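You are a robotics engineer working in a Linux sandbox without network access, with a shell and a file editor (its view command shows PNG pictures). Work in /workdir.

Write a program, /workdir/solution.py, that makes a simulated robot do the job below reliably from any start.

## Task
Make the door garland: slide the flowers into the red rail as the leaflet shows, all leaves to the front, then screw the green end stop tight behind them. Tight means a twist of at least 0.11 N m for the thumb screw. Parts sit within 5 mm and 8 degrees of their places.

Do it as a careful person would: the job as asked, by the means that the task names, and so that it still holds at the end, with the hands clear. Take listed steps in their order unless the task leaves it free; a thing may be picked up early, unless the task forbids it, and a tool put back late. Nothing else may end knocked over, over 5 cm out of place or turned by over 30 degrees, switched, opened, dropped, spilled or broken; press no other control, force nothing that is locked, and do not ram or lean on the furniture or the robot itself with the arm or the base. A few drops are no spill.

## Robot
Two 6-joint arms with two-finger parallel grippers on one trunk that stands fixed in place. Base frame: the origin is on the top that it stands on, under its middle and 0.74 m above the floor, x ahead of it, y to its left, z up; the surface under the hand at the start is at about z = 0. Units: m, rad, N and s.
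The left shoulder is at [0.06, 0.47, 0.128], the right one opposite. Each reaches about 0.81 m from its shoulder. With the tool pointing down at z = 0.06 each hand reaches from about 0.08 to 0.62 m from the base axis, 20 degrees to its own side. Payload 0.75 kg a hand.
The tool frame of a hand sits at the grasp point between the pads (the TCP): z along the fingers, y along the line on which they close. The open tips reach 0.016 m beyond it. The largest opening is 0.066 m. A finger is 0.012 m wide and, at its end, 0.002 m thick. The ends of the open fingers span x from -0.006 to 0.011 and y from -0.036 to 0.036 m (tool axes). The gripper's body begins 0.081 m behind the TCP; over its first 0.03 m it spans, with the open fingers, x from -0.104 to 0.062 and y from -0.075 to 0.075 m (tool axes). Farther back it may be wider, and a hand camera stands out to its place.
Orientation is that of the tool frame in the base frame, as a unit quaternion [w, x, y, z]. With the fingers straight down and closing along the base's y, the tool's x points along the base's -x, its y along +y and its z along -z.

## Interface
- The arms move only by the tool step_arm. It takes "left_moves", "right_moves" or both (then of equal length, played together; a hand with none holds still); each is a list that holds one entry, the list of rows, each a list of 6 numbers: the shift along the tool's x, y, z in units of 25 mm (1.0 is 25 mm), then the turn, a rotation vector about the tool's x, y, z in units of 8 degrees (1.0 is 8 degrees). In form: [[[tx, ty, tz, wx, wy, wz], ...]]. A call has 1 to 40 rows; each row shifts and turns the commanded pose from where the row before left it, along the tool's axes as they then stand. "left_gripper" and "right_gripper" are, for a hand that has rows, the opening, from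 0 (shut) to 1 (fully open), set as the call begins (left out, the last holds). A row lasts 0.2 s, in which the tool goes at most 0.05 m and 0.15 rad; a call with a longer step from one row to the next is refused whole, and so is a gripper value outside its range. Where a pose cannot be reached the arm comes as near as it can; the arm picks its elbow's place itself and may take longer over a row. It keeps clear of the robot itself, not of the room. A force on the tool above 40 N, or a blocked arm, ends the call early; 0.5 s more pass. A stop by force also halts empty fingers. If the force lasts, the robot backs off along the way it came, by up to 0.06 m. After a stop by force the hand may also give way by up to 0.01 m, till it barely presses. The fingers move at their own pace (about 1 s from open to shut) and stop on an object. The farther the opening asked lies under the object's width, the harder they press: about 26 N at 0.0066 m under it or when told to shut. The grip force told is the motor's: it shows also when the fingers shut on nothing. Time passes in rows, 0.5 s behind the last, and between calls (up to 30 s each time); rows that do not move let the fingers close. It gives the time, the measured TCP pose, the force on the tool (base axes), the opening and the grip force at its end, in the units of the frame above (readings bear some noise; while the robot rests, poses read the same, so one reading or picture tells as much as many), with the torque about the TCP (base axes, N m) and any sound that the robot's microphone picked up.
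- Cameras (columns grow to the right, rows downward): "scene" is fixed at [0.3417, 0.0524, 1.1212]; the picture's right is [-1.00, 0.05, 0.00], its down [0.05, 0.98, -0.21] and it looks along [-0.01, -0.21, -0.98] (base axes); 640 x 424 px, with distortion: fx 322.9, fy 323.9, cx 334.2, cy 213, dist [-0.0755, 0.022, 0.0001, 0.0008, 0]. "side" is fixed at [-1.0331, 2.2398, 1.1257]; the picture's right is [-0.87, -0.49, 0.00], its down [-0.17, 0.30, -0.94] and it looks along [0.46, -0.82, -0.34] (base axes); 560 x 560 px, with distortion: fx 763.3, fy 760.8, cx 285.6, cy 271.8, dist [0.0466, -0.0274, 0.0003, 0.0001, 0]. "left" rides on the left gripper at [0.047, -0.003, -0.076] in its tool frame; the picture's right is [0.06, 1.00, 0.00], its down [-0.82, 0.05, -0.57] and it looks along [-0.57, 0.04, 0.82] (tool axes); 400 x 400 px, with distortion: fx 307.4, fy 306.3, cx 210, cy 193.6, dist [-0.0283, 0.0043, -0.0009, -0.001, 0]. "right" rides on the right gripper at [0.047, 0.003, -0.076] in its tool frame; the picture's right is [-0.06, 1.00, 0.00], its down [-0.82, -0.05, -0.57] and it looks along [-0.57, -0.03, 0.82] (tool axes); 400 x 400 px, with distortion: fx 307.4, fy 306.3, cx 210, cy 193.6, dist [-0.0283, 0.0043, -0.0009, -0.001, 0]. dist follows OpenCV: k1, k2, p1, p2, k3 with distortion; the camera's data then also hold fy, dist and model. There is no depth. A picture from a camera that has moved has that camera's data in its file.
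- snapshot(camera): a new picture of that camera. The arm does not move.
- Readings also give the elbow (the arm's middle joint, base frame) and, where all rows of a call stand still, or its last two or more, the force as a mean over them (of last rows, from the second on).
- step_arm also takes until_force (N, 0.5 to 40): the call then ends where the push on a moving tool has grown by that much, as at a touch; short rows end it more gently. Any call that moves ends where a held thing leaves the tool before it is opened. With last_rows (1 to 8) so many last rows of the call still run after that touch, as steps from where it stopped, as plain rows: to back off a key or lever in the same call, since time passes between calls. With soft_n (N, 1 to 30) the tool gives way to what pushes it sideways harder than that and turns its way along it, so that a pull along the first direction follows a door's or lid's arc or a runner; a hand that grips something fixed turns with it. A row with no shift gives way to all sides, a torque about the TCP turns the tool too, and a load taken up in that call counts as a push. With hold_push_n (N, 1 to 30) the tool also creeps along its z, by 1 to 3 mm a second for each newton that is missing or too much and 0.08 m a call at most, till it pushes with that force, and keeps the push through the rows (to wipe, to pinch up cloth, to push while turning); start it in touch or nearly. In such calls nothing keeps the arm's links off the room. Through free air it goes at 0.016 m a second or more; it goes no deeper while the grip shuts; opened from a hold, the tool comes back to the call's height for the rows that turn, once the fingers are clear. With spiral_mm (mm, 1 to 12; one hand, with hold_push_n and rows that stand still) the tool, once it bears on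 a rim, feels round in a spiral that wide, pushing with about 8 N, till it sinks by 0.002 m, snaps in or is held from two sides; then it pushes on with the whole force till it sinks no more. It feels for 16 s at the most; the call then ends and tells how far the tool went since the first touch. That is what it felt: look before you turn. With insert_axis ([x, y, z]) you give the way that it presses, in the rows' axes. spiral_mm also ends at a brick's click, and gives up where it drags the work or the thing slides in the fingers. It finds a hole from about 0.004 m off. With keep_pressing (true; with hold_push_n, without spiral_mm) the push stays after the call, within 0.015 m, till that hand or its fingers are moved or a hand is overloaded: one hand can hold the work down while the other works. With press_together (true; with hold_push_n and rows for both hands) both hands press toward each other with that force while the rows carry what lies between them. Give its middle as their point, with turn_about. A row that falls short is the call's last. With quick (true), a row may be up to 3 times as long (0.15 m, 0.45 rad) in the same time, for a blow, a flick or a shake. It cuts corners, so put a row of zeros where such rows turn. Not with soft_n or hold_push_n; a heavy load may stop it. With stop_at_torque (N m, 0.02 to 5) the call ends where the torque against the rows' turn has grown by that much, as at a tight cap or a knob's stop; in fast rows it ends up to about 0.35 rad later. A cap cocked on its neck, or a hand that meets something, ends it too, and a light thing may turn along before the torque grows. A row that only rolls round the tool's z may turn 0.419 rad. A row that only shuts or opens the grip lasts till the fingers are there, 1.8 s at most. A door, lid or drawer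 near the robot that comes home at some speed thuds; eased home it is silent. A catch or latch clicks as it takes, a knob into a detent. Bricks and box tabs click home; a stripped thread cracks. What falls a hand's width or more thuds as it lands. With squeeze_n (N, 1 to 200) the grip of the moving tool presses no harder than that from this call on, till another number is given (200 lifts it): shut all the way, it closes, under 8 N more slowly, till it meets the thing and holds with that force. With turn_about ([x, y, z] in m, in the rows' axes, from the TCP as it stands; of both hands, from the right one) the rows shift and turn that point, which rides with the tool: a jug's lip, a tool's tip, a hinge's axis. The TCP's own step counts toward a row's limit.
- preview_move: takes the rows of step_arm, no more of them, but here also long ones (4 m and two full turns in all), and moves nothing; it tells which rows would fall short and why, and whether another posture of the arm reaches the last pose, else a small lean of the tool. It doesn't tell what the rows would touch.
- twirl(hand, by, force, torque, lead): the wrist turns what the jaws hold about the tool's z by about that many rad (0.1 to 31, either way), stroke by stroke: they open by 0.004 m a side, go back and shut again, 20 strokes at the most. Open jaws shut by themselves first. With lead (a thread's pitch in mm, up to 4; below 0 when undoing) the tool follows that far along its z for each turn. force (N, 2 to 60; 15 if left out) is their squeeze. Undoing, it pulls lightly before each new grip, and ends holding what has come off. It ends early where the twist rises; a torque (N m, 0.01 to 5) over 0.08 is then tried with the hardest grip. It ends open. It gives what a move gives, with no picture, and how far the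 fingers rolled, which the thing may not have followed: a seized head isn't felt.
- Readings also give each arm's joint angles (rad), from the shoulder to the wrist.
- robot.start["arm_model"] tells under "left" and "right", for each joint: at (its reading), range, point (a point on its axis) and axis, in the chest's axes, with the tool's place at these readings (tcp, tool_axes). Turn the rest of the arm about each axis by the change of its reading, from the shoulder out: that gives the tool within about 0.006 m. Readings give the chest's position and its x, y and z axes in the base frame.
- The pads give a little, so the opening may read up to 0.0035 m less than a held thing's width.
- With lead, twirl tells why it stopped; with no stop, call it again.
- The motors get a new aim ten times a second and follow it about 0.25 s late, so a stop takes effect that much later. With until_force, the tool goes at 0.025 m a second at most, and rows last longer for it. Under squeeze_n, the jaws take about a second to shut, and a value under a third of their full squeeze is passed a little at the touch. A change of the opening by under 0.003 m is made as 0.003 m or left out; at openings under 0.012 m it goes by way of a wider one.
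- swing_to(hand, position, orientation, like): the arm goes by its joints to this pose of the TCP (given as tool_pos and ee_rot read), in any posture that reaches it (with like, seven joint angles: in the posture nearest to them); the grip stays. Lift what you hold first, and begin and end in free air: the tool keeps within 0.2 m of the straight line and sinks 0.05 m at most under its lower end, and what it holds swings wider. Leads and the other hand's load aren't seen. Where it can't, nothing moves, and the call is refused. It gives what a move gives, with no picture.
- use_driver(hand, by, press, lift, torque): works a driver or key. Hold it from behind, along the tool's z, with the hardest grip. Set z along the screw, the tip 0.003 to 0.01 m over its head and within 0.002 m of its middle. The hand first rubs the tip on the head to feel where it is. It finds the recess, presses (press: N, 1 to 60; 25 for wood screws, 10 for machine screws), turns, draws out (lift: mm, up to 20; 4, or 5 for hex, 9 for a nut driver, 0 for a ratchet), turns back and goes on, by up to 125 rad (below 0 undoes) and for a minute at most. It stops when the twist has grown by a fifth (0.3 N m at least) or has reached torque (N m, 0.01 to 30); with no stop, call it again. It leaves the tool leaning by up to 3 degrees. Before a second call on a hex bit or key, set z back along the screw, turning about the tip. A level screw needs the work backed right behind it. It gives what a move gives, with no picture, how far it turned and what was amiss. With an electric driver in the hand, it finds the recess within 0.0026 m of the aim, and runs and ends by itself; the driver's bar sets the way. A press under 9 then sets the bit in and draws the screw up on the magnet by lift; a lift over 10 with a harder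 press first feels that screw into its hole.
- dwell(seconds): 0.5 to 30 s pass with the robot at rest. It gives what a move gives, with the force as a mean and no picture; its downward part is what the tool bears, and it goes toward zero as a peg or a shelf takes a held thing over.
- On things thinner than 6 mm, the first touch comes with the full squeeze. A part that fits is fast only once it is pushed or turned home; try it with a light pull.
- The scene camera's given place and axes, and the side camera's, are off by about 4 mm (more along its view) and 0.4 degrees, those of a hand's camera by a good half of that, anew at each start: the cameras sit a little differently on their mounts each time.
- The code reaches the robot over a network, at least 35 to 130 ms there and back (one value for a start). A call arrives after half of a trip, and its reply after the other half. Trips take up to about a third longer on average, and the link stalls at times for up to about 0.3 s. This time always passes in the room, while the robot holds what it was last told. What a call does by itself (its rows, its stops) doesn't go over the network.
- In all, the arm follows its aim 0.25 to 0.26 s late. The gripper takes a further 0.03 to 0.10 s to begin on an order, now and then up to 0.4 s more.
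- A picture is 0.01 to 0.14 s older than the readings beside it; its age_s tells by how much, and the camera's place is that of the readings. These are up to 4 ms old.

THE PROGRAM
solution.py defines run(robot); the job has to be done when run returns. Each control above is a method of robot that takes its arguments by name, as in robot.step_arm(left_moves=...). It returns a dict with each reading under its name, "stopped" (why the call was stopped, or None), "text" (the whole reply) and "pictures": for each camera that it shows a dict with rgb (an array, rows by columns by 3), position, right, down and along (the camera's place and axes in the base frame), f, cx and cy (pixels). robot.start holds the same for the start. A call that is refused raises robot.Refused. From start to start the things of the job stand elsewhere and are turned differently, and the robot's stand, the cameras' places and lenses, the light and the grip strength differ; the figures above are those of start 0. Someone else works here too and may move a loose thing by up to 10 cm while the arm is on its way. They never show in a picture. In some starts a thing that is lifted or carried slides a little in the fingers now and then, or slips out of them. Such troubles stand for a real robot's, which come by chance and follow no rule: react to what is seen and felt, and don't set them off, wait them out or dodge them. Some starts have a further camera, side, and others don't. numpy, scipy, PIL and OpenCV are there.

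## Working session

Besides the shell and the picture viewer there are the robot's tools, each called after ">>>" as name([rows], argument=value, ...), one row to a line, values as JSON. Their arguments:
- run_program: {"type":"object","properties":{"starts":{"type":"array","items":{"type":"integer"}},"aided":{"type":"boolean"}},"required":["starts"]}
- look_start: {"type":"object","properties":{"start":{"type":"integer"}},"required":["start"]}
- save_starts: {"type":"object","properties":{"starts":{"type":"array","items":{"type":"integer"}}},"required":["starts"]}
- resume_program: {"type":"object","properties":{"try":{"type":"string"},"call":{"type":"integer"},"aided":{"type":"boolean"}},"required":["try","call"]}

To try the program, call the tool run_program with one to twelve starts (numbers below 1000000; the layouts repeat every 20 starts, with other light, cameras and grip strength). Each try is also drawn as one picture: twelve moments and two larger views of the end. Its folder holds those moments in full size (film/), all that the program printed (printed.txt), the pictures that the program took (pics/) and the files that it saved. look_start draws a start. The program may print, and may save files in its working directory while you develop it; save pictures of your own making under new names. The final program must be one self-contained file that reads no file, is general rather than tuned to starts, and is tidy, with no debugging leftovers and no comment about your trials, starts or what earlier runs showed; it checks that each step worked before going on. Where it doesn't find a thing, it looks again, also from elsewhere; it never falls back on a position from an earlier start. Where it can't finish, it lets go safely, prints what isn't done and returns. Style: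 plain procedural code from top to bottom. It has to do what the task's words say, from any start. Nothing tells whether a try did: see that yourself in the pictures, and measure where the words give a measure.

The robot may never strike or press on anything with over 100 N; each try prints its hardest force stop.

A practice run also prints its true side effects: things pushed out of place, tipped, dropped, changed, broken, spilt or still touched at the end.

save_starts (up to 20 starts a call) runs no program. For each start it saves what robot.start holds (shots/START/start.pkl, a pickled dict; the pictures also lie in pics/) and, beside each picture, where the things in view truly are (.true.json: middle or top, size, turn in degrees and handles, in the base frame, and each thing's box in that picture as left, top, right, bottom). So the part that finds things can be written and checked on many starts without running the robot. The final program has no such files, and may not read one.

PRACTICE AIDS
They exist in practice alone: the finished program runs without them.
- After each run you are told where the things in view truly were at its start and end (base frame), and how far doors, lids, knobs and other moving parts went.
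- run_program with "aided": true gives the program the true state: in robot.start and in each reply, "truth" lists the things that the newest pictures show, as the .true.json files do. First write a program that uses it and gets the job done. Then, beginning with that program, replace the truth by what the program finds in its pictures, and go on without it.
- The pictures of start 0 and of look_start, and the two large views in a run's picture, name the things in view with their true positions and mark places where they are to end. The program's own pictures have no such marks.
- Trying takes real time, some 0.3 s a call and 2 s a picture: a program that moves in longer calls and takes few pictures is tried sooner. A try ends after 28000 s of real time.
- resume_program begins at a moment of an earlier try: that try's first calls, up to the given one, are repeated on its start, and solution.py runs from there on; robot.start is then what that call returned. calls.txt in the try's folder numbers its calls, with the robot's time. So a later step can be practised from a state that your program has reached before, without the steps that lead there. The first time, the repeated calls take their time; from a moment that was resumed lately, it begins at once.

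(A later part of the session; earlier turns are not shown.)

```bash
cd /workdir && cat src/40_look.py src/45_room.py src/50_find.py
```

```text
# ---------------------------------------------------------------- looking, and learning the arms' errors

# Expected size of each arm's errors: joints, base shift and turn, camera shift and turn, give under its own weight.
ERROR_SPREAD = np.array([.015, .012, .012, .03, .035, .04, .011, .011, .002, .003, .005, .008,
                         .0025, .0025, .0025, .005, .005, .005, .003, .003])


def mount_of(hand, errors):
    return nudged(S["mount"][hand], errors[12:18], np.zeros(3))


def camera_at(hand, q, errors):
    """The hand's camera in the room, or (without joint readings) in the tool's frame."""
    return mount_of(hand, errors) if q is None else tool_at(hand, q, errors) @ mount_of(hand, errors)


def camera_slopes(hand, q):
    errors = S["errors"][hand]
    here = camera_at(hand, q, errors)
    return np.column_stack([step_between(here, camera_at(hand, q, errors + 1e-5 * way), np.zeros(3))
                            for way in np.eye(20)]) / 1e-5


def learn_errors(hand):
    """Weighs all sightings of the board and of the fingers against each other."""
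    sightings = S["sightings"][hand]
    for _ in range(3):
        errors = S["errors"][hand]
        firmness, pull = np.diag(ERROR_SPREAD ** -2.0), -errors * ERROR_SPREAD ** -2.0
        for number, (q, camera, told, slopes) in enumerate(sightings):
            miss = step_between(camera_at(hand, q, errors), camera, np.zeros(3))
            weight = 1.0 if len(sightings) < 5 else 1 / (1 + miss @ told @ miss / 20)
            firmness += weight * slopes.T @ told @ slopes
            pull += weight * slopes.T @ told @ miss
        S["errors"][hand] = errors + np.linalg.solve(firmness, pull)
    S["doubt"][hand] = np.linalg.inv(firmness)


def sight(hand, view, q, parts, place, others=()):
    """Fits a model whose place is known to a picture and keeps what that tells of the camera's pose."""
    view["pose"] = camera_at(hand, q, S["errors"][hand])
    slopes = camera_slopes(hand, q)
    floor = np.diag([0.0002] * 3 + [0.001] * 3) ** 2
    doubt = slopes @ S["doubt"][hand] @ slopes.T + 4 * floor
    eye = apply(inverse(place), view["pose"][:3, 3])
    blur = 310 * math.sqrt(np.trace(doubt[3:, 3:]) + np.trace(doubt[:3, :3]) / 0.1 ** 2)
    reaches = [reach for reach in (32, 24, 17, 12, 8) if reach < 2 * blur] + [5, 3, 3]
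    pose, found, told = fit([view], parts, place, np.linalg.inv(doubt), eye, reaches, 5, others)
    if found > 0.5:
        told = told @ np.linalg.inv(np.eye(6) + floor @ told)
        S["sightings"][hand].append((q, place @ inverse(pose) @ view["pose"], told, slopes))
        learn_errors(hand)
    return found


def placed_models(things):
    return [(KINDS[thing["kind"]]["parts"], thing["pose"]) for thing in things]


def look(hand):
    """Takes a picture with a hand's camera and places it in the room."""
    view = develop(hand, S["robot"].snapshot(camera=hand)["pictures"][hand])
    q = joints_for(hand, view["given"] @ inverse(S["mount"][hand]))
    view["hiders"] = [(finger_parts(opening(hand), margin=2), inverse(mount_of(hand, S["errors"][hand])))]
    in_the_way = placed_models(S["loose"] + S["fixed"])
    if S["held"]:
        in_the_way.append((KINDS[S["held"]["kind"]]["parts"], tool(hand) @ S["held"]["hold"]))
    view["found"] = sight(hand, view, q, BOARD_PARTS + RAIL_PARTS, S["board"], in_the_way)
    view["pose"] = camera_at(hand, q, S["errors"][hand])
    view["tool"] = tool_at(hand, q, S["errors"][hand])
    return view


def overview():
    return develop("scene", S["robot"].snapshot(camera="scene")["pictures"]["scene"])


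def start_cameras():
    S.update(mount={}, sightings={}, doubt={}, wood={})
    for hand in HANDS:
        S["mount"][hand] = inverse(read_pose(hand)) @ given_pose(S["robot"].start["pictures"][hand])
        S["sightings"][hand] = []
        S["doubt"][hand] = np.diag(ERROR_SPREAD ** 2)


# ---------------------------------------------------------------- keeping clear

def wire(parts, spacing):
    """Points along the edges of some parts."""
    points = []
    for corners in (piece["points"] for piece in parts):
        faces = ConvexHull(corners).simplices
        for a, b in np.unique(np.sort(np.vstack([faces[:, :2], faces[:, 1:], faces[:, ::2]])), axis=0):
            points.append(np.linspace(corners[a], corners[b], 2 + int(np.linalg.norm(corners[b] - corners[a]) / spacing)))
    points = np.vstack(points)
    return points[np.unique(np.round(points / (0.5 * spacing)), axis=0, return_index=True)[1]]


def solid(parts, spacing):
    """A model for judging distances: its edges as points, and planes that touch each part from all sides."""
    ways = np.array([unit(np.subtract(way, 1)) for way in np.ndindex(3, 3, 3) if way != (1, 1, 1)])
    parts = [{**piece, "bounds": np.vstack([piece["planes"], np.column_stack([ways, -(piece["points"] @ ways.T).max(0)])])}
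             for piece in parts]
    return {"parts": parts, "wire": wire(parts, spacing)}


def distance_to(parts, points):
    """How near some points come to a model (negative inside it), up to 0.03 m."""
    least = 0.03
    for piece in parts:
        near = points[((points - piece["middle"]) ** 2).sum(1) < (piece["radius"] + 0.03) ** 2]
        if len(near):
            least = min(least, (near @ piece["bounds"][:, :3].T + piece["bounds"][:, 3]).max(1).min())
    return least


def gap_between(a, pose_a, b, pose_b):
    a_in_b = inverse(pose_b) @ pose_a
    return min(distance_to(b["parts"], apply(a_in_b, a["wire"])), distance_to(a["parts"], apply(inverse(a_in_b), b["wire"])))


TENT = solid([part(WHITE, [(x, y, z) for y in (-210, 210) for x, z in ((-97, 0), (97, 0), (0, 265))])], 0.015)
WIDE_TENT = [part(WHITE, [(x, y, z) for y in (-217, 217) for x, z in ((-104, 0), (104, 0), (0, 280))])]
KINDS = {kind: {**solid(parts, 0.006), "name": name, "middle": np.array([0, 0, middle * MM])} for kind, name, parts, middle in (
    (ORANGE, "orange marigold", slider_parts(ORANGE), 22), (YELLOW, "yellow marigold", slider_parts(YELLOW), 22),
    (ROSE, "rose", slider_parts(ROSE), 23), (GOLD, "thumb screw", screw_parts(), 35),
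    (GREEN, "end stop", stop_parts(), 10), (WHITE, "jasmine", slider_parts(WHITE), 19))}
BODY = solid([prism(DARK, oblong((-104, 64), (-75, 75)), -135, -81), prism(DARK, oblong((25, 66), (-25, 25)), -90, -70),
              prism(DARK, oblong((-45, 45), (-45, 45)), -240, -135)], 0.02)
MAST = solid([turned(DARK, [(52, 0), (52, 45)]), turned(DARK, [(28, 45), (28, 250)])], 0.02)
POST_SHAPE = solid(post_parts()[1:2], 0.004)


@functools.cache
def fingers_at(millimetres):
    return solid(finger_parts(millimetres * MM), 0.004)


def height_over(points):
    """How near some points come to the table, the board, the rail or other people's things."""
    cells = np.clip(np.round((points[:, :2] - FIELD_CORNER) / FIELD_CELL).astype(int), 0, FIELD_SIZE - 1)
    return (points[:, 2] - np.maximum(ground(points), S["clutter"][cells[:, 1], cells[:, 0]])).min()


def room_from_furniture(pose):
    return min(gap_between(BODY, pose, TENT, S["leaflet"]), gap_between(fingers_at(66), pose, TENT, S["leaflet"]),
               gap_between(BODY, pose, MAST, np.eye(4)) + 0.005)


def room_from_things(shape, pose, things):
    middle = pose[:3, 3]
    shapes = [(KINDS[thing["kind"]], thing["pose"]) for thing in things if math.dist(thing["pose"][:3, 3], middle) < 0.26]
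    return min(gap_between(shape, pose, other, place) for other, place in shapes + [(POST_SHAPE, S["board"])])


def room_for_hand(pose, width, things):
    """The hand's room at a pose, up to 0.008 m. It counts the less, the farther from the finger tips it is."""
    fingers = fingers_at(round(width / MM))
    body = apply(pose, BODY["wire"])
    room = min(0.008, height_over(apply(pose, fingers["wire"])), height_over(body) / 2 - 0.001)
    if room > 0:
        room = min(room, room_from_furniture(pose) / 3 - 0.001, room_from_things(fingers, pose, things))
    if room > 0 and body[:, 2].min() < 0.085:
        room = min(room, room_from_things(BODY, pose, things) / 2)
    return room


FIELD_CORNER, FIELD_CELL, FIELD_SIZE = np.array([0.0, -0.65]), 0.005, np.array([140, 240])


# ---------------------------------------------------------------- finding the board, the leaflet and the loose things

ORDER = [ORANGE, WHITE, YELLOW, WHITE, ROSE, WHITE, YELLOW, WHITE, ORANGE]  # as the leaflet shows
STEPS = ORDER + [GREEN, GOLD]
BOARD_TOP, RAIL_FLOOR, STOP_HEIGHT = 0.012, 0.006, 0.015
FOOT_LENGTH, LAST_PLACE = 0.038, 0.345


def find_board(view):
    """The rail's frame from the fixed camera, or None."""
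    blue = cv2.morphologyEx((view["paints"][BLUE] > 0.9).astype(np.uint8), cv2.MORPH_OPEN, np.ones((3, 3)))
    points = on_level(view, np.argwhere(blue)[:, ::-1], BOARD_TOP)[:, :2]
    points = points[(np.abs(points - [0.35, 0.0]) < [0.3, 0.5]).all(1)]
    if len(points) < 2000:
        return None
    middle, sides, angle = cv2.minAreaRect(points.astype(np.float32))
    fits = []
    for half_turns in (0, 1):
        yaw = (angle + 90 * (sides[0] > sides[1]) + 180 * half_turns) * DEG
        guess = frame([*middle, BOARD_TOP], turn(yaw * Z)) @ frame(-BOARD_PARTS[0]["middle"] * [1, 1, 0])
        fits.append(fit([view], BOARD_PARTS[:2], guess, [0.02, 0.02, 1e-5, 1e-5, 1e-5, 0.05], reaches=(6, 4, 3))[:2])
    view["free"] = np.ones(blue.shape, bool)
    pose, found = max(fits, key=lambda entry: overlap([view], RAIL_PARTS, entry[0])[0])
    return pose if found > 0.5 else None


def find_leaflet(view):
    """The leaflet's frame from the fixed camera: where there is paper just inside its front's border and none outside."""
    paper = cv2.morphologyEx((view["paints"][WHITE] > 0.5).astype(np.float32), cv2.MORPH_CLOSE, np.ones((5, 5)))
    paper = cv2.GaussianBlur(paper, (0, 0), 1)
    along, up = np.linspace(-0.19, 0.19, 16), np.linspace(0.01, 0.11, 8)
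    inside = [(-0.09, y, 0.02) for y in along] + [(-0.097 + 0.366 * z, y, z) for y in (-0.2, 0.2) for z in up]
    outside = [(-0.106, y, 0.0) for y in along] + [(-0.1 + 0.366 * z, y, z) for y in (-0.222, 0.222) for z in up]
    places = np.array([(x, y, 0) for x in np.arange(0.48, 0.72, 0.005) for y in np.arange(-0.2, 0.2, 0.005)])

    def contrast(yaw):
        within, beyond = (sample(paper, seen_at(view, places[:, None] + points @ turn(yaw * Z).T)).mean(1)
                          for points in (np.array(inside), np.array(outside)))
        return (within - beyond).max(), frame(places[(within - beyond).argmax()], turn(yaw * Z))

    pose = max((contrast(yaw) for yaw in np.arange(-20, 21, 2) * DEG), key=lambda entry: entry[0])[1]
    return fit([view], TENT["parts"], pose, [0.005, 0.005, 1e-5, 1e-5, 1e-5, 0.03], reaches=(3, 2, 2))[0]


def ground(points, slope=0.01):
    """The height of what lies under some points: table, board or rail. Steps are eased over slope millimetres."""
    x, y, _ = apply(inverse(S["board"]), points).T / MM

    def within(left, right, near, far):
        return np.clip(np.minimum(np.minimum(x - left, right - x), np.minimum(y - near, far - y)) / slope, 0, 1)

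    return (BOARD_TOP * within(-94.8, 165.2, -196, 464) + 0.012 * within(-15, 15, -21, 369)
            - 0.006 * within(-12, 12, -21, 25))


def set_down(kind, pose):
    points = apply(pose, KINDS[kind]["wire"])
    return shifted(pose, (ground(points, 7) - points[:, 2]).max() * Z)


def mask_out(view, parts, pose):
    paints, window = drawn(view, [{**piece, "paint": 0} for piece in parts], pose)
    view["free"][window] &= paints == ANY


def free_pixels(view, known):
    """Marks the pixels that are not taken up by the fingers, the leaflet or things already known."""
    if "open" not in view:
        columns, rows = np.meshgrid(np.arange(0.5, view["size"][0], 2), np.arange(0.5, view["size"][1], 2))
        rays = rays_of(view, np.column_stack([columns.ravel(), rows.ravel()]))
        blocked = hidden(view, rays, np.inf, [(WIDE_TENT, inverse(view["pose"]) @ S["leaflet"])])
        view["open"] = ~blocked.reshape(rows.shape).repeat(2, 0).repeat(2, 1)
    view["free"] = view["open"].copy()
    for thing in known:
        mask_out(view, KINDS[thing["kind"]]["parts"], thing["pose"])


def share_map(views, paint, points, radius):
    """How much of a paint the pictures show around each point, and how many of them show the point at all."""
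    total, count = np.zeros(points.shape[:-1]), np.zeros(points.shape[:-1])
    for view in views:
        seen = apply(inverse(view["pose"]), points)
        pixels = pixels_of(view, seen)
        inside = ((pixels > 0) & (pixels < view["size"] - 1)).all(-1) & (seen[..., 2] > 0.03)
        weight = inside * sample(view["free"].astype(np.float32), pixels) / (0.1 + (seen ** 2).sum(-1))
        total += weight * sample(view["paints"][paint] ** 2, pixels)
        count += weight
    total, count = (cv2.GaussianBlur(values, (0, 0), radius) for values in (total, count))
    return total / (count + 1.0), count


def spots_of(views, kind, middle, half):
    """Places within a rectangle where a kind's main colour shows, the clearest first."""
    xs, ys = (np.arange(m - h, m + h, 0.003) for m, h in zip(middle, half))
    points = np.stack([*np.meshgrid(xs, ys), np.zeros((len(ys), len(xs)))], -1)
    points[..., 2] = ground(points.reshape(-1, 3)).reshape(points.shape[:2]) + 0.016
    share = share_map(views, kind, points, 2.2)[0]
    share -= 0.7 * cv2.GaussianBlur(share, (0, 0), 12)
    peaks = np.argwhere((share == cv2.dilate(share, np.ones((11, 11)))) & (share > 0.12))
    spots = [points[row, column] for row, column in sorted(peaks, key=lambda peak: -share[tuple(peak)])]
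    if kind == GOLD:
        on_lips = [abs(x) < 0.022 and 0.01 < y < 0.38 for x, y, _ in (apply(inverse(S["board"]), spot) for spot in spots)]
        return [spot for spot, lips in zip(spots, on_lips) if not lips]
    return spots


def best_views(views, spot, count=3):
    def worth(view):
        pixels = seen_at(view, spot + 0.02 * np.array([X, -X, Y, -Y, 0 * X, 2 * X, -2 * X, 2 * Y, -2 * Y]))
        pixels = pixels[((pixels > 0) & (pixels < view["size"] - 1)).all(1)].astype(int)
        return view["free"][pixels[:, 1], pixels[:, 0]].sum() ** 2 / np.linalg.norm(spot - view["pose"][:3, 3])
    return [view for view in sorted(views, key=worth, reverse=True)[:count] if worth(view) > 20]


def match(views, parts, pose):
    """How well a pose explains the pictures, from -1 to 1, and the area that it explains."""
    gain, area = overlap(views, parts, pose)
    return gain / (area + 60), gain


def sharpen(views, kind, pose, others=(), reaches=(6, 4, 3, 3)):
    """Fits a thing's edges. One that stands nearly upright on a flat is taken to stand just so."""
    parts, middle = KINDS[kind]["parts"], KINDS[kind]["middle"]
    lean = 0.03 if kind == GREEN else 0.1
    pose, found, _ = fit(views, parts, pose, [0.004, 0.004, 0.002, lean, lean, 0.1], middle, reaches, 3, others)
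    if angle_between(pose[:3, 2], Z) < 8 * DEG and kind != GOLD:
        upright = frame(pose[:3, 3], turn(shortest_turn(pose[:3, 2], Z)) @ pose[:3, :3])
        heights = ground(apply(upright, parts[0]["points"] * 0.8))
        if heights.max() == np.median(heights) and abs(heights.max() - pose[2, 3]) < 0.004:
            upright, as_found, _ = fit(views, parts, at_height(upright, heights.max()),
                                       [0.002, 0.002, 0.0002, 0.002, 0.002, 0.1], np.zeros(3), (4, 3, 3), 3, others)
            if as_found > found - 0.1:
                return upright, as_found
    return pose, found


def judged(views, kind, pose, others=()):
    """A thing with its pose fitted, and how well that explains the pictures."""
    pose, found = sharpen(views, kind, pose, others)
    quality, gain = match(views, KINDS[kind]["parts"], pose)
    return {"kind": kind, "pose": pose, "gain": gain, "quality": min(quality, found + 0.1)}


def thing_at(views, kind, spot):
    """The thing of this kind that best explains the pictures near a spot."""
    parts, middle = KINDS[kind]["parts"], KINDS[kind]["middle"]

    def best_of(tilts, ways, spread, rounds):
        groups = [[turn(yaw * DEG * Z) @ turn(tilt * DEG * X) @ turn(way * DEG * Z) for yaw in range(0, 360, 15)]
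                  for tilt in tilts for way in ways]
        groups = [[set_down(kind, frame(spot - axes @ middle, axes)) for axes in group] for group in groups]
        spreads = np.array([0.003, 0.003, 0, spread, spread, 0.15])
        return judged(views, kind, search(views, parts, groups, spreads, middle, rounds, lambda pose: set_down(kind, pose)))

    thing = best_of([90 if kind == GOLD else 0], [0], 0, 6)
    if thing["quality"] < 0.75:
        ways = (0,) if kind == GOLD else (0, 90) if kind in (WHITE, GREEN) else (0, 90, 180, 270)
        tipped = best_of((22, 75, 105, 140, 175), ways, 0.12, 9)
        if tipped["gain"] > 1.05 * thing["gain"]:
            return tipped
    return thing


def next_place():
    """How far along the rail the next flower belongs."""
    return LAST_PLACE - FOOT_LENGTH * len(S["fixed"])


def flower_in_rail(views, kind, start):
    """A flower in the rail beyond start, known by what shows of it over the lips; or None."""
    crown = KINDS[kind]["parts"][2:]
    for view in views:
        free_pixels(view, S["fixed"])
    pose = max((S["rail"] @ frame([0, y, RAIL_FLOOR]) for y in np.arange(start, next_place() + 0.006, 0.002)),
               key=lambda pose: overlap(views, crown, pose)[0])
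    pose, found, _ = fit(views, crown, pose, [0.001, 0.003, 0.0005, 0.01, 0.01, 0.03], reaches=(4, 3, 3), spacing=3)
    quality, gain = match(views, crown, pose)
    LOG('inrail', q=quality, gain=gain, found=found, at=(inverse(S["rail"]) @ pose)[:3, 3], end=next_place())
    return {"kind": kind, "pose": pose} if quality > 0.55 and gain > 300 and found > 0.4 else None


def is_under_lips(thing):
    pose = inverse(S["rail"]) @ thing["pose"]
    x, y, z = pose[:3, 3]
    return thing["kind"] in ORDER and abs(x) < 0.005 and 0.012 < y < 0.37 and z < RAIL_FLOOR + 0.004 and tilt_of(pose) < 20 * DEG


def screw_in_post(views):
    pose = S["board"] @ frame(np.array([*POST, 4.3]) * MM)
    near = best_views(views, apply(pose, [0, 0, 0.04]))
    gain, area = overlap(near, KINDS[GOLD]["parts"][3:], pose)
    return {"kind": GOLD, "pose": pose} if gain > 0.3 * area + 60 else None


def find_things(views, wanted, known, middle=(0.36, -0.06), half=(0.28, 0.45)):
    """Looks for things of the wanted kinds (a list, with repeats) that are not yet known."""
    things = []
    for kind in KINDS:
        for view in views:
            free_pixels(view, known + things)
        if kind == GOLD and kind in wanted and screw_in_post(views):
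            things.append(screw_in_post(views))
            continue
        tried, likely = [], []
        while sum(thing["quality"] > 0.65 and thing["gain"] > 1300 for thing in likely) < wanted.count(kind) > len(tried) - 4:
            spots = [spot for spot in spots_of(views, kind, middle, half)
                     if all(np.linalg.norm(spot - other) > 0.02 for other in tried)]
            if not spots:
                break
            tried.append(spots[0])
            near = best_views(views, spots[0])
            thing = thing_at(near, kind, spots[0]) if near else {"quality": 0, "gain": 0}
            if thing["quality"] > 0.45 and thing["gain"] > 200:
                likely.append(thing)
                for view in views:
                    mask_out(view, KINDS[kind]["parts"], thing["pose"])
        things += sorted(likely, key=lambda thing: -thing["quality"] * thing["gain"])[:wanted.count(kind)]
    return things


def map_clutter(views):
    """Takes whatever is neither bare table, board nor a known thing for a heap up to 0.07 m high."""
    xs, ys = (corner + FIELD_CELL * np.arange(size) for corner, size in zip(FIELD_CORNER, FIELD_SIZE))
    points = np.stack([*np.meshgrid(xs, ys), np.zeros((len(ys), len(xs)))], -1)
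    for view in views:
        free_pixels(view, S["loose"] + S["fixed"])
    share, count = share_map(views, WOOD, points, 1.5)
    heap = ((share < 0.4) & (count > 1)).astype(np.uint8)
    on_board = (ground(points.reshape(-1, 3)) > 0).reshape(heap.shape).astype(np.uint8)
    heap[cv2.dilate(on_board, np.ones((7, 7))) > 0] = 0
    for thing in S["loose"]:
        for x, y in (apply(thing["pose"], KINDS[thing["kind"]]["wire"])[:, :2] - FIELD_CORNER) / FIELD_CELL:
            cv2.circle(heap, (round(x), round(y)), 2, 0, -1)
    heap = cv2.morphologyEx(heap, cv2.MORPH_OPEN, np.ones((5, 5)))
    S["clutter"] = np.minimum(0.07, 0.9 * FIELD_CELL * cv2.distanceTransform(heap, cv2.DIST_L2, 3))


def is_gone(view, thing):
    """Whether a picture shows bare table or board where a thing should be."""
    middle = apply(thing["pose"], KINDS[thing["kind"]]["middle"])
    seen = apply(inverse(view["pose"]), middle + 0.004 * np.array([X, -X, Y, -Y, 0 * X]))
    pixels = pixels_of(view, seen)
    if (seen[:, 2] < 0.03).any() or (pixels < 8).any() or (pixels > view["size"] - 9).any():
        return False
    return sample(view["paints"][WOOD if ground(middle[None])[0] == 0 else BLUE], pixels[None]).min() > 0.9
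```

```bash
cd /workdir && cat src/60_plan.py src/70_handle.py
```

```text
# ---------------------------------------------------------------- planning grasps and places

PAD, TIP = 0.003, 0.0161  # the pads' middle along the tool's x, and the finger tips along its z
PITCH_RANGE = (-50 * DEG, 38 * DEG)
SCREW_PITCHES = (-56 * DEG, -29 * DEG)  # at these the camera sees the tip past the knob
HOVER = 0.045
ALL_ROUND = range(0, 360, 15)


def grips_of(kind):
    """Where a kind can be taken: the part, the height on its axis, the width there, how far the tips
    reach past it (all in millimetres), the ways that the camera may face, and what speaks against it."""
    if kind == GOLD:
        return [(3, 40.2, 24.4, 4.5, ALL_ROUND, 0), (1, 19.2, 13.8, 3, ALL_ROUND, 2), (0, 8, 4.4, 3, ALL_ROUND, 3)]
    if kind == GREEN:
        return [(0, 12, 19.8, 4, (90, 270), 0), (0, 12, 38, 4, (0, 180), 2)]
    head = (4, 23.5, 28.5, 6, ALL_ROUND, 0) if kind == WHITE else (4, 22, 31, 6, ALL_ROUND, 0)
    return [head, (0, 1.6, 38, 4, (0, 180), 2), (0, 1.6, 20, 4, (90, 270), 2)]


@functools.cache
def grasps_of(kind):
    """All the ways to take a kind, as poses of the tool in the thing's frame."""
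    grasps = []
    for number, height, width, depth, ways, cost in grips_of(kind):
        rest = [piece for k, piece in enumerate(KINDS[kind]["parts"]) if k != number and not (kind == GOLD and k > 3)]
        rest = solid(rest, 0.005)
        for way in ways:
            for pitch in range(-175, 181, 5):
                pose = frame([0, 0, height * MM], down(way * DEG, pitch * DEG)) @ frame([-PAD, 0, depth * MM - TIP])
                askew = 0 if kind == GOLD else 2.5 * abs(math.cos(way * DEG))
                grasps.append({"pose": pose, "width": width * MM, "rest": rest, "pitch": pitch * DEG, "cost": cost,
                               "askew": askew, "soft": number == 4 and kind != WHITE})
    return grasps


def fits_the_thing(grasp):
    """Whether the fingers, shut or open, and the hand miss the thing's other parts."""
    if "fits" not in grasp:
        shut, wide = (fingers_at(round(grasp["width"] / MM) + more) for more in (0, 16))
        grasp["fits"] = all(gap_between(shape, backed(grasp["pose"], back), grasp["rest"], np.eye(4)) > least
                            for shape, back, least in ((shut, 0, 0.001), (wide, 0, 0.001), (wide, 0.012, 0.001), (BODY, 0, 0.005)))
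    return grasp["fits"]


def others_than(thing):
    return [other for other in S["loose"] + S["fixed"] if other is not thing]


def lean_cost(pose):
    return (angle_between(pose[:3, 2], -Z) / (35 * DEG)) ** 2


def visit(hand, pose, width, things):
    """What it costs to have the hand at a pose round a thing of this width, and how wide it can open there."""
    stations = [pose, backed(pose, 0.015), backed(pose, HOVER)]
    if not all(can_reach(hand, station) for station in stations + [at_height(pose, 0.125), at_height(stations[2], 0.125)]):
        return math.inf, width
    best = math.inf, width
    for spare, cost in ((0.02, 0), (0.012, 1), (0.007, 3)):
        if cost < best[0]:
            room = 0.008
            for station in stations:
                room = min(room, room_for_hand(station, width + spare, things)) if room > 0 else room
            if room > 0:
                best = min(best, (cost + 4 * max(0.0, 1 - room / 0.006), width + spare))
    return best


def cheapest(options, cost_of, most=math.inf):
    """The best of (least cost, option) pairs. cost_of gives an option's further cost and a result."""
    best = most, None
    for least, option in sorted(options, key=lambda entry: entry[0]):
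        if least >= best[0] - 0.3:
            break
        more, result = cost_of(option)
        if least + more < best[0]:
            best = least + more, result
    return best


def usable_grasps(thing):
    """The grasps that come from above and close nearly level, with the tool's pose and a first cost."""
    for grasp in grasps_of(thing["kind"]):
        pose = thing["pose"] @ grasp["pose"]
        if pose[2, 2] < -0.55 and abs(pose[2, 1]) < 0.45:
            yield grasp, pose, grasp["cost"] + lean_cost(pose) + 3 * abs(pose[2, 1]) + thing["failed"].count(id(grasp)) * 3


def plan_delivery(thing, goals):
    """The best way for the right hand to take a thing straight to one of some poses: its cost and the plan."""
    things = others_than(thing)

    def take_cost(option):
        grasp, pose = option
        if not can_reach("right", pose) or not fits_the_thing(grasp):
            return math.inf, None
        cost, width = visit("right", pose, grasp["width"], things)
        if cost == math.inf:
            return cost, None
        more, goal = cheapest([(0, goal) for goal in goals],
                              lambda goal: (visit("right", goal @ grasp["pose"], grasp["width"], things)[0], goal))
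        return cost + more, {"hand": "right", "thing": thing, "grasp": grasp, "width": width, "goal": goal}

    low, high = SCREW_PITCHES if thing["kind"] == GOLD else (-26 * DEG, 26 * DEG)
    return cheapest([(cost + grasp["askew"] + lean_cost(grasp["pose"]), (grasp, pose)) for grasp, pose, cost in usable_grasps(thing)
                     if low < grasp["pitch"] < high and not grasp["cost"]], take_cost, 12 if thing["kind"] == GOLD else 6)


def in_lane(kind, pose, margin=0.0):
    """Whether a thing is in the way of the flowers, their leaves or the finger that slides them along."""
    x, y, z = apply(inverse(S["board"]) @ pose, KINDS[kind]["wire"]).T
    along = (y > -0.035 - margin) & (y < 0.365 - 0.038 * len(S["fixed"]) + margin)
    return (along & (x < 0.021 + margin) & (x > np.where(z > 0.0135, -0.088, -0.018) - margin)).any()


def put_pitch(kind, hold):
    """The tool's pitch that sets a held thing down best: upright, or a screw on its side; and the tilt that is left."""
    upright = math.atan2(hold[0, 2], -hold[2, 2])
    wanted = upright - math.copysign(math.pi / 2, upright) if kind == GOLD else upright
    pitch = float(np.clip(wanted, *PITCH_RANGE))
    return pitch, abs(wanted - pitch)


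def free_spots(thing, hand):
    """Level places with room around them, and what speaks against each."""
    taken = np.vstack([apply(other["pose"], KINDS[other["kind"]]["wire"][::3]) for other in others_than(thing)]
                      + [apply(S["board"], POST_SHAPE["wire"])])
    ring = 0.026 * np.array([X, Y, -X, -Y, X + Y, X - Y, Y - X, -X - Y])
    spots = []
    for x in np.arange(0.13, 0.48, 0.015):
        for y in np.arange(-0.42, 0.3, 0.015):
            spot = np.array([x, y, 0.0])
            heights = ground(spot + ring)
            spot[2] = heights[0]
            nearest = np.linalg.norm(taken[:, :2] - spot[:2], axis=1).min()
            spans = [math.dist(spot[:2], shoulder(side)[:2]) for side in (hand, "right")]
            if np.ptp(heights) == 0 and spot[2] <= BOARD_TOP and nearest > 0.035 and 0.25 < spans[0] < 0.585:
                cost = (5 * math.dist(spot, thing["pose"][:3, 3]) + 60 * max(0, 0.07 - nearest)
                        + sum(min(6, 30 * max(0, span - 0.5)) for span in spans) + 4 * (spans[1] > 0.58))
                spots.append((cost, spot))
    return spots


def plan_put_down(hand, thing, hold, width, spots):
    """Where to set a held thing down out of the way, so that the right hand can take it from there: cost and pose."""
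    kind, things = thing["kind"], others_than(thing)
    pitch = put_pitch(kind, hold)[0]

    def cost_at(option):
        spot, yaw = option
        axes = down(yaw, pitch) @ hold[:3, :3]
        if kind != GOLD and angle_between(axes[:, 2], Z) < 10 * DEG:
            axes = turn(shortest_turn(axes[:, 2], Z)) @ axes
        goal = frame(spot - axes @ KINDS[kind]["middle"] + 0.02 * Z, axes)
        if not can_reach(hand, goal @ inverse(hold)):
            return math.inf, None
        goal = set_down(kind, goal)
        points = apply(goal, KINDS[kind]["wire"])
        if (in_lane(kind, goal, 0.012) or abs(points[:, 2].min() - spot[2]) > 0.0005 or height_over(points) < -0.001
                or gap_between(KINDS[kind], goal, TENT, S["leaflet"]) < 0.025 or gap_between(KINDS[kind], goal, MAST, np.eye(4)) < 0.025):
            return math.inf, None
        room = room_from_things(KINDS[kind], goal, things)
        if room < 0.012:
            return math.inf, None
        cost = visit(hand, goal @ inverse(hold), width, things)[0] + 100 * (0.03 - room)
        if cost < math.inf and kind == GOLD:
            regrasp = frame(apply(goal, [0, 0, 0.04]), down(heading(goal[:3, 2]), 38 * DEG)) @ frame([-PAD, 0, -0.012])
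            cost += min(8, visit("right", regrasp, 0.025, things)[0])
        elif cost < math.inf and tilt_of(goal) < 25 * DEG:
            regrasps = [frame(spot + 0.032 * Z, down(heading(goal[:3, 0]) + way * DEG)) for way in (90, -90)]
            cost += min(4, *(visit("right", pose, 0.031, things)[0] for pose in regrasps))
        return cost, goal

    yaw_now = heading(-(thing["pose"] @ inverse(hold))[:3, 0])
    return cheapest([(cost + 0.002 * abs(swing), (spot, yaw_now + swing * DEG)) for cost, spot in spots
                     for swing in range(-180, 180, 30)], cost_at, 25)


def plan_relay(thing):
    """The best way for either hand to stand a thing up, as far as one step can, at a better place."""
    things = others_than(thing)
    spots = {hand: free_spots(thing, hand) for hand in HANDS}

    def take_cost(option):
        hand, grasp, pose = option
        if not can_reach(hand, pose) or not fits_the_thing(grasp):
            return math.inf, None
        cost, width = visit(hand, pose, grasp["width"], things)
        return cost, {"hand": hand, "thing": thing, "grasp": grasp, "width": width}

    options = []
    for grasp, pose, cost in usable_grasps(thing):
        pitch, left = put_pitch(thing["kind"], inverse(grasp["pose"]))
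        cost += 0.3 * grasp["askew"] + (pitch / (35 * DEG)) ** 2 + left / (6 * DEG)
        options += [(cost + 2 * (hand == "left"), (hand, grasp, pose)) for hand in HANDS]
    for _ in range(6):
        plan = cheapest(options, take_cost)[1]
        if not plan:
            return None
        hand, grasp = plan["hand"], plan["grasp"]
        plan["goal"] = plan_put_down(hand, thing, inverse(grasp["pose"]), grasp["width"], spots[hand])[1]
        if plan["goal"] is not None:
            return plan
        options = [entry for entry in options if entry[1][0] != hand or abs(entry[1][1]["pitch"] - grasp["pitch"]) > 0.1]
    return None


# ---------------------------------------------------------------- travelling, taking and setting down

TRAVEL_HEIGHT = 0.075
SOFT_GRIP, FIRM_GRIP = 3, 20
PARK = {hand: frame([0.2, 0.36 * SIDE[hand], 0.26], down(-0.5 * SIDE[hand], 0.2)) for hand in HANDS}
WAYPOINTS = {hand: [frame([0.27, 0.22 * SIDE[hand], 0.13], down(yaw * DEG * SIDE[hand])) for yaw in (-50, 40, -140)] for hand in HANDS}

# Places to look from: x, y, z, and the camera's yaw and pitch in degrees.
LOOKOUTS = {
    "right": [(.20, -.28, .26, 20, 15), (.33, -.40, .26, -10, 15), (.45, -.38, .29, 150, 30), (.42, -.22, .29, 170, 35),
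              (.40, -.07, .29, 180, 35), (.17, -.05, .27, 180, 25), (.16, -.17, .24, 90, 5), (.29, -.17, .20, 100, 10)],
    "left": [(.20, .27, .26, -20, 15), (.45, .29, .29, -160, 30), (.41, .12, .29, -175, 35), (.17, .10, .27, -180, 25),
             (.30, .20, .20, -100, 10)]}


class Setback(Exception):
    """A step did not work out; the things have to be looked at afresh."""


def expect(condition, trouble):
    if not condition:
        raise Setback(trouble)


def go(hand, poses, speed):
    stopped = move(hand, poses, speed)
    expect(not stopped, f"the {hand} arm was stopped: {stopped}")


def lifted(pose):
    """A pose raised till the hand and its load pass over everything that lies about."""
    points = [fingers_at(66)["wire"], BODY["wire"]]
    if S["held"]:
        points.append(apply(S["held"]["hold"], KINDS[S["held"]["kind"]]["wire"]))
    return shifted(pose, max(0.0, TRAVEL_HEIGHT - apply(pose, np.vstack(points))[:, 2].min()) * Z)


def route(hand, pose, speed):
    """A way to a pose that the arm can follow clear of the leaflet and the mast, or None."""
    start, end = lifted(tool(hand)), lifted(pose)
    ways = [[]] + [[via] for via in WAYPOINTS[hand]]
    ways += [[frame(WAYPOINTS[hand][0][:3, 3], start[:3, :3]), frame(WAYPOINTS[hand][0][:3, 3], end[:3, :3])]]
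    ways += [[first, second] for first in WAYPOINTS[hand] for second in WAYPOINTS[hand] if first is not second]
    least = min(0.015, room_from_furniture(start) - 0.002, room_from_furniture(end) - 0.002)
    for vias in ways:
        stops = [start, *vias, end]
        path = [lifted(step) for a, b in zip(stops, stops[1:]) for step in straight_path(hand, a, b, 0.9 * speed)]
        if all(can_reach(hand, step) and room_from_furniture(step) > least for step in path):
            return [start, *path, pose]
    return None


def travel(hand, pose):
    other = HANDS[hand == "left"]
    if math.dist(tool(other)[:3, 3], PARK[other][:3, 3]) > 0.05:
        go(other, route(other, PARK[other], 0.22) or [lifted(tool(other)), PARK[other]], 0.22)
    speed = 0.14 if S["held"] else 0.22
    path = route(hand, pose, speed)
    expect(path, f"the {hand} hand has no way to its place")
    go(hand, path, speed)


def arrive(hand, pose, way, point=(0, 0, 0), within=0.0006):
    """Goes the last bit to a pose along a direction, in steps that keep the joints turning the same way."""
    go(hand, [shifted(pose, -0.016 * way)], 0.08)
    settle(hand, shifted(pose, -0.012 * way), point, 0.001, 3, way)
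    go(hand, [shifted(pose, -0.003 * way)], 0.05)
    return settle(hand, pose, point, within)


def survey():
    """Looks the table over with both hands and finds all the things that are not yet in their places."""
    wanted = STEPS[len(S["fixed"]):]
    S["loose"], views = [], []
    for hand in ("left", "right"):
        set_grip(hand, FULL_OPENING, rest=0)
        for x, y, z, yaw, pitch in LOOKOUTS[hand]:
            pose = frame([x, y, z], down(yaw * DEG, pitch * DEG))
            if room_from_furniture(pose) > 0.015 and can_reach(hand, pose):
                travel(hand, pose)
                views.append((hand, read_joints(hand), look(hand)))
    for hand, q, view in views:
        view["pose"] = camera_at(hand, q, S["errors"][hand])
    views = [view for _, _, view in views]
    sliding = wanted[0] in ORDER and flower_in_rail(views, wanted[0], 0.014)
    things = [sliding] if sliding and is_under_lips(sliding) else []
    things += find_things(views, wanted[len(things):], S["fixed"] + things)
    S["loose"] = [{**thing, "failed": []} for thing in things]
    map_clutter(views)
    S["stale"] = False


def check_places(view, skip=None):
    gone = [thing for thing in S["loose"] if thing is not skip and is_gone(view, thing)]
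    expect(not gone, "a thing is no longer where it was")


def look_closely(hand, thing):
    """Finds a thing anew near its last place, from several sides."""
    middle = apply(thing["pose"], KINDS[thing["kind"]]["middle"])
    yaw, views = heading(middle - shoulder(hand)), []
    set_grip(hand, FULL_OPENING, rest=0)
    for swing, pitch in ((0, -15), (70, 0), (-70, 0), (180, 25), (0, -35), (120, 15), (-120, 15)):
        axes = down(yaw + swing * DEG, pitch * DEG)
        pose = frame(middle - 0.085 * axes[:, 2] + 0.02 * axes[:, 0], axes)
        if len(views) < 3 and can_reach(hand, lifted(pose)) and room_from_furniture(lifted(pose)) > 0.015:
            travel(hand, lifted(pose))
            views.append(look(hand))
    found = find_things(views, [thing["kind"]], others_than(thing), middle[:2], (0.045, 0.045)) if views else []
    expect(found, f"the {KINDS[thing['kind']]['name']} is not where it was")
    thing.update(found[0])


def recognise(view, thing):
    """Corrects a thing's pose by a picture; tells whether the picture shows it about where it was."""
    others = others_than(thing)
    if S["held"]:
        others.append({"kind": S["held"]["kind"], "pose": view["tool"] @ S["held"]["hold"]})
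    free_pixels(view, others)
    seen = judged([view], thing["kind"], thing["pose"], placed_models(others))
    change = step_between(thing["pose"], seen["pose"], KINDS[thing["kind"]]["middle"])
    if seen["quality"] < 0.55 or np.linalg.norm(change[:3]) > 0.006 or np.linalg.norm(change[3:]) > 12 * DEG:
        return False
    thing.update(seen)
    return True


def take(plan):
    """Picks a thing up. Tells whether it did; if not, the thing lay otherwise than the plan took it to."""
    hand, thing, grasp = plan["hand"], plan["thing"], plan["grasp"]
    set_grip(hand, FULL_OPENING, rest=0)
    travel(hand, backed(thing["pose"] @ grasp["pose"], HOVER))
    view = look(hand)
    check_places(view)
    if not recognise(view, thing):
        thing["failed"].append(id(grasp))
        look_closely(hand, thing)
        return False
    pose = thing["pose"] @ grasp["pose"]
    set_grip(hand, plan["width"], rest=0)
    arrive(hand, pose, pose[:3, 2], (PAD, 0, TIP))
    set_grip(hand, 0, rest=8, squeeze_n=FIRM_GRIP if thing["kind"] in (GREEN, GOLD) else SOFT_GRIP)
    thing["failed"].append(id(grasp))
    expect(0.72 * grasp["width"] < opening(hand) < grasp["width"] + 0.005, f"the fingers missed the {KINDS[thing['kind']]['name']}")
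    hold = inverse(tool(hand)) @ thing["pose"]
    hold[1, 3] = inverse(grasp["pose"])[1, 3]
    S["loose"] = [other for other in S["loose"] if other is not thing]
    S["held"] = {"kind": thing["kind"], "thing": thing, "hold": hold, "hand": hand, "width": grasp["width"], "soft": grasp["soft"]}
    go(hand, [shifted(tool(hand), 0.02 * Z)], 0.05)
    return True


def look_at_load(hand):
    """Takes a picture and measures how the thing now sits in the fingers."""
    held = S["held"]
    name, parts = KINDS[held["kind"]]["name"], KINDS[held["kind"]]["parts"]
    expect(opening(hand) > 0.5 * held["width"], f"the {name} slipped out of the fingers")
    if held["soft"]:
        parts = squashed(parts, held["hold"][1, :3], min(1.0, opening(hand) / 0.0325))
    view = look(hand)
    free_pixels(view, [])
    centre = apply(inverse(held["hold"]), [PAD, 0, TIP - 0.005])
    axes = np.kron(np.eye(2), view["tool"][:3, :3])
    firmness = axes @ np.diag(np.array([0.003, 0.0007, 0.002, 0.04, 0.08, 0.06]) ** -2.0) @ axes.T

    def refined(guess):
        pose, found, _ = fit([view], parts, guess, firmness, centre, (8, 5, 3, 3), 3)
        return min(match([view], parts, pose)[0] + 0.1, found), pose

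    before = view["tool"] @ held["hold"]
    quality, pose = refined(before)
    if quality < 0.7:
        slides = [nudged(before, axes @ [x * MM, 0, z * MM, 0, swing * DEG, 0], centre)
                  for x in (-6, -3, 0, 3, 6) for z in (-3, 0, 3, 6, 9) for swing in range(-60, 61, 10)]
        slides.sort(key=lambda pose: -overlap([view], parts, pose)[0])
        other = max(map(refined, slides[:3]), key=lambda entry: entry[0])
        if other[0] > quality + 0.1:
            quality, pose = other
    LOG('load', q=quality, change=np.round(step_between(held["hold"], inverse(view["tool"]) @ pose, centre) * [1e3, 1e3, 1e3, 57, 57, 57], 1))
    expect(quality > 0.4, f"the {name} is not to be seen in the fingers")
    held["hold"] = inverse(view["tool"]) @ pose
    return view


def let_go(hand):
    """Opens round the held thing, draws back and looks at it."""
    held = S["held"]
    thing, pose = held["thing"], tool(hand)
    thing["pose"] = pose @ held["hold"]
    width = visit(hand, pose, held["width"], others_than(thing))[1]
    set_grip(hand, max(width, held["width"] + 0.007), rest=4)
    S["held"] = None
    S["loose"].append(thing)
    go(hand, [backed(pose, 0.025)], 0.06)
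    set_grip(hand, FULL_OPENING, rest=0)
    go(hand, [backed(pose, HOVER)], 0.06)
    view = look(hand)
    if not recognise(view, thing):
        look_closely(hand, thing)
    return view


def put_down(hand, goal=None):
    """Sets the held thing down at a pose on the table, or wherever there is room for it."""
    held = S["held"]
    thing = held["thing"]
    if goal is not None:
        pose = goal @ inverse(held["hold"])
        travel(hand, shifted(pose, 0.025 * Z))
        check_places(look_at_load(hand))
        moved = pose @ held["hold"]
        if angle_between(moved[:3, 2], goal[:3, 2]) > 10 * DEG:
            goal = None
        elif tilt_of(goal) > DEG:
            goal = set_down(thing["kind"], moved)
    if goal is None:
        goal = plan_put_down(hand, thing, held["hold"], held["width"], free_spots(thing, hand))[1]
        expect(goal is not None, "there is no room to set a thing down")
        travel(hand, shifted(goal @ inverse(held["hold"]), 0.025 * Z))
    arrive(hand, shifted(goal @ inverse(held["hold"]), 0.001 * Z), -Z, held["hold"][:3, 3], 0.001)
    let_go(hand)


def relay(thing):
    plan = plan_relay(thing)
    expect(plan, f"no hand can take the {KINDS[thing['kind']]['name']}")
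    if take(plan):
        put_down(plan["hand"], plan["goal"])


def recover():
    """Lets go of what is held, as low as it safely can, and draws both hands up."""
    held = S["held"]
    if held and opening(held["hand"]) > 0.5 * held["width"]:
        try:
            put_down(held["hand"])
        except Setback:
            pass
    S["held"], S["stale"] = None, True
    for hand in HANDS:
        if tool(hand)[2, 3] < 0.15:
            set_grip(hand, min(FULL_OPENING, opening(hand) + 0.012), rest=3)
            move(hand, [backed(tool(hand), 0.025), lifted(backed(tool(hand), 0.025))], 0.06)
```

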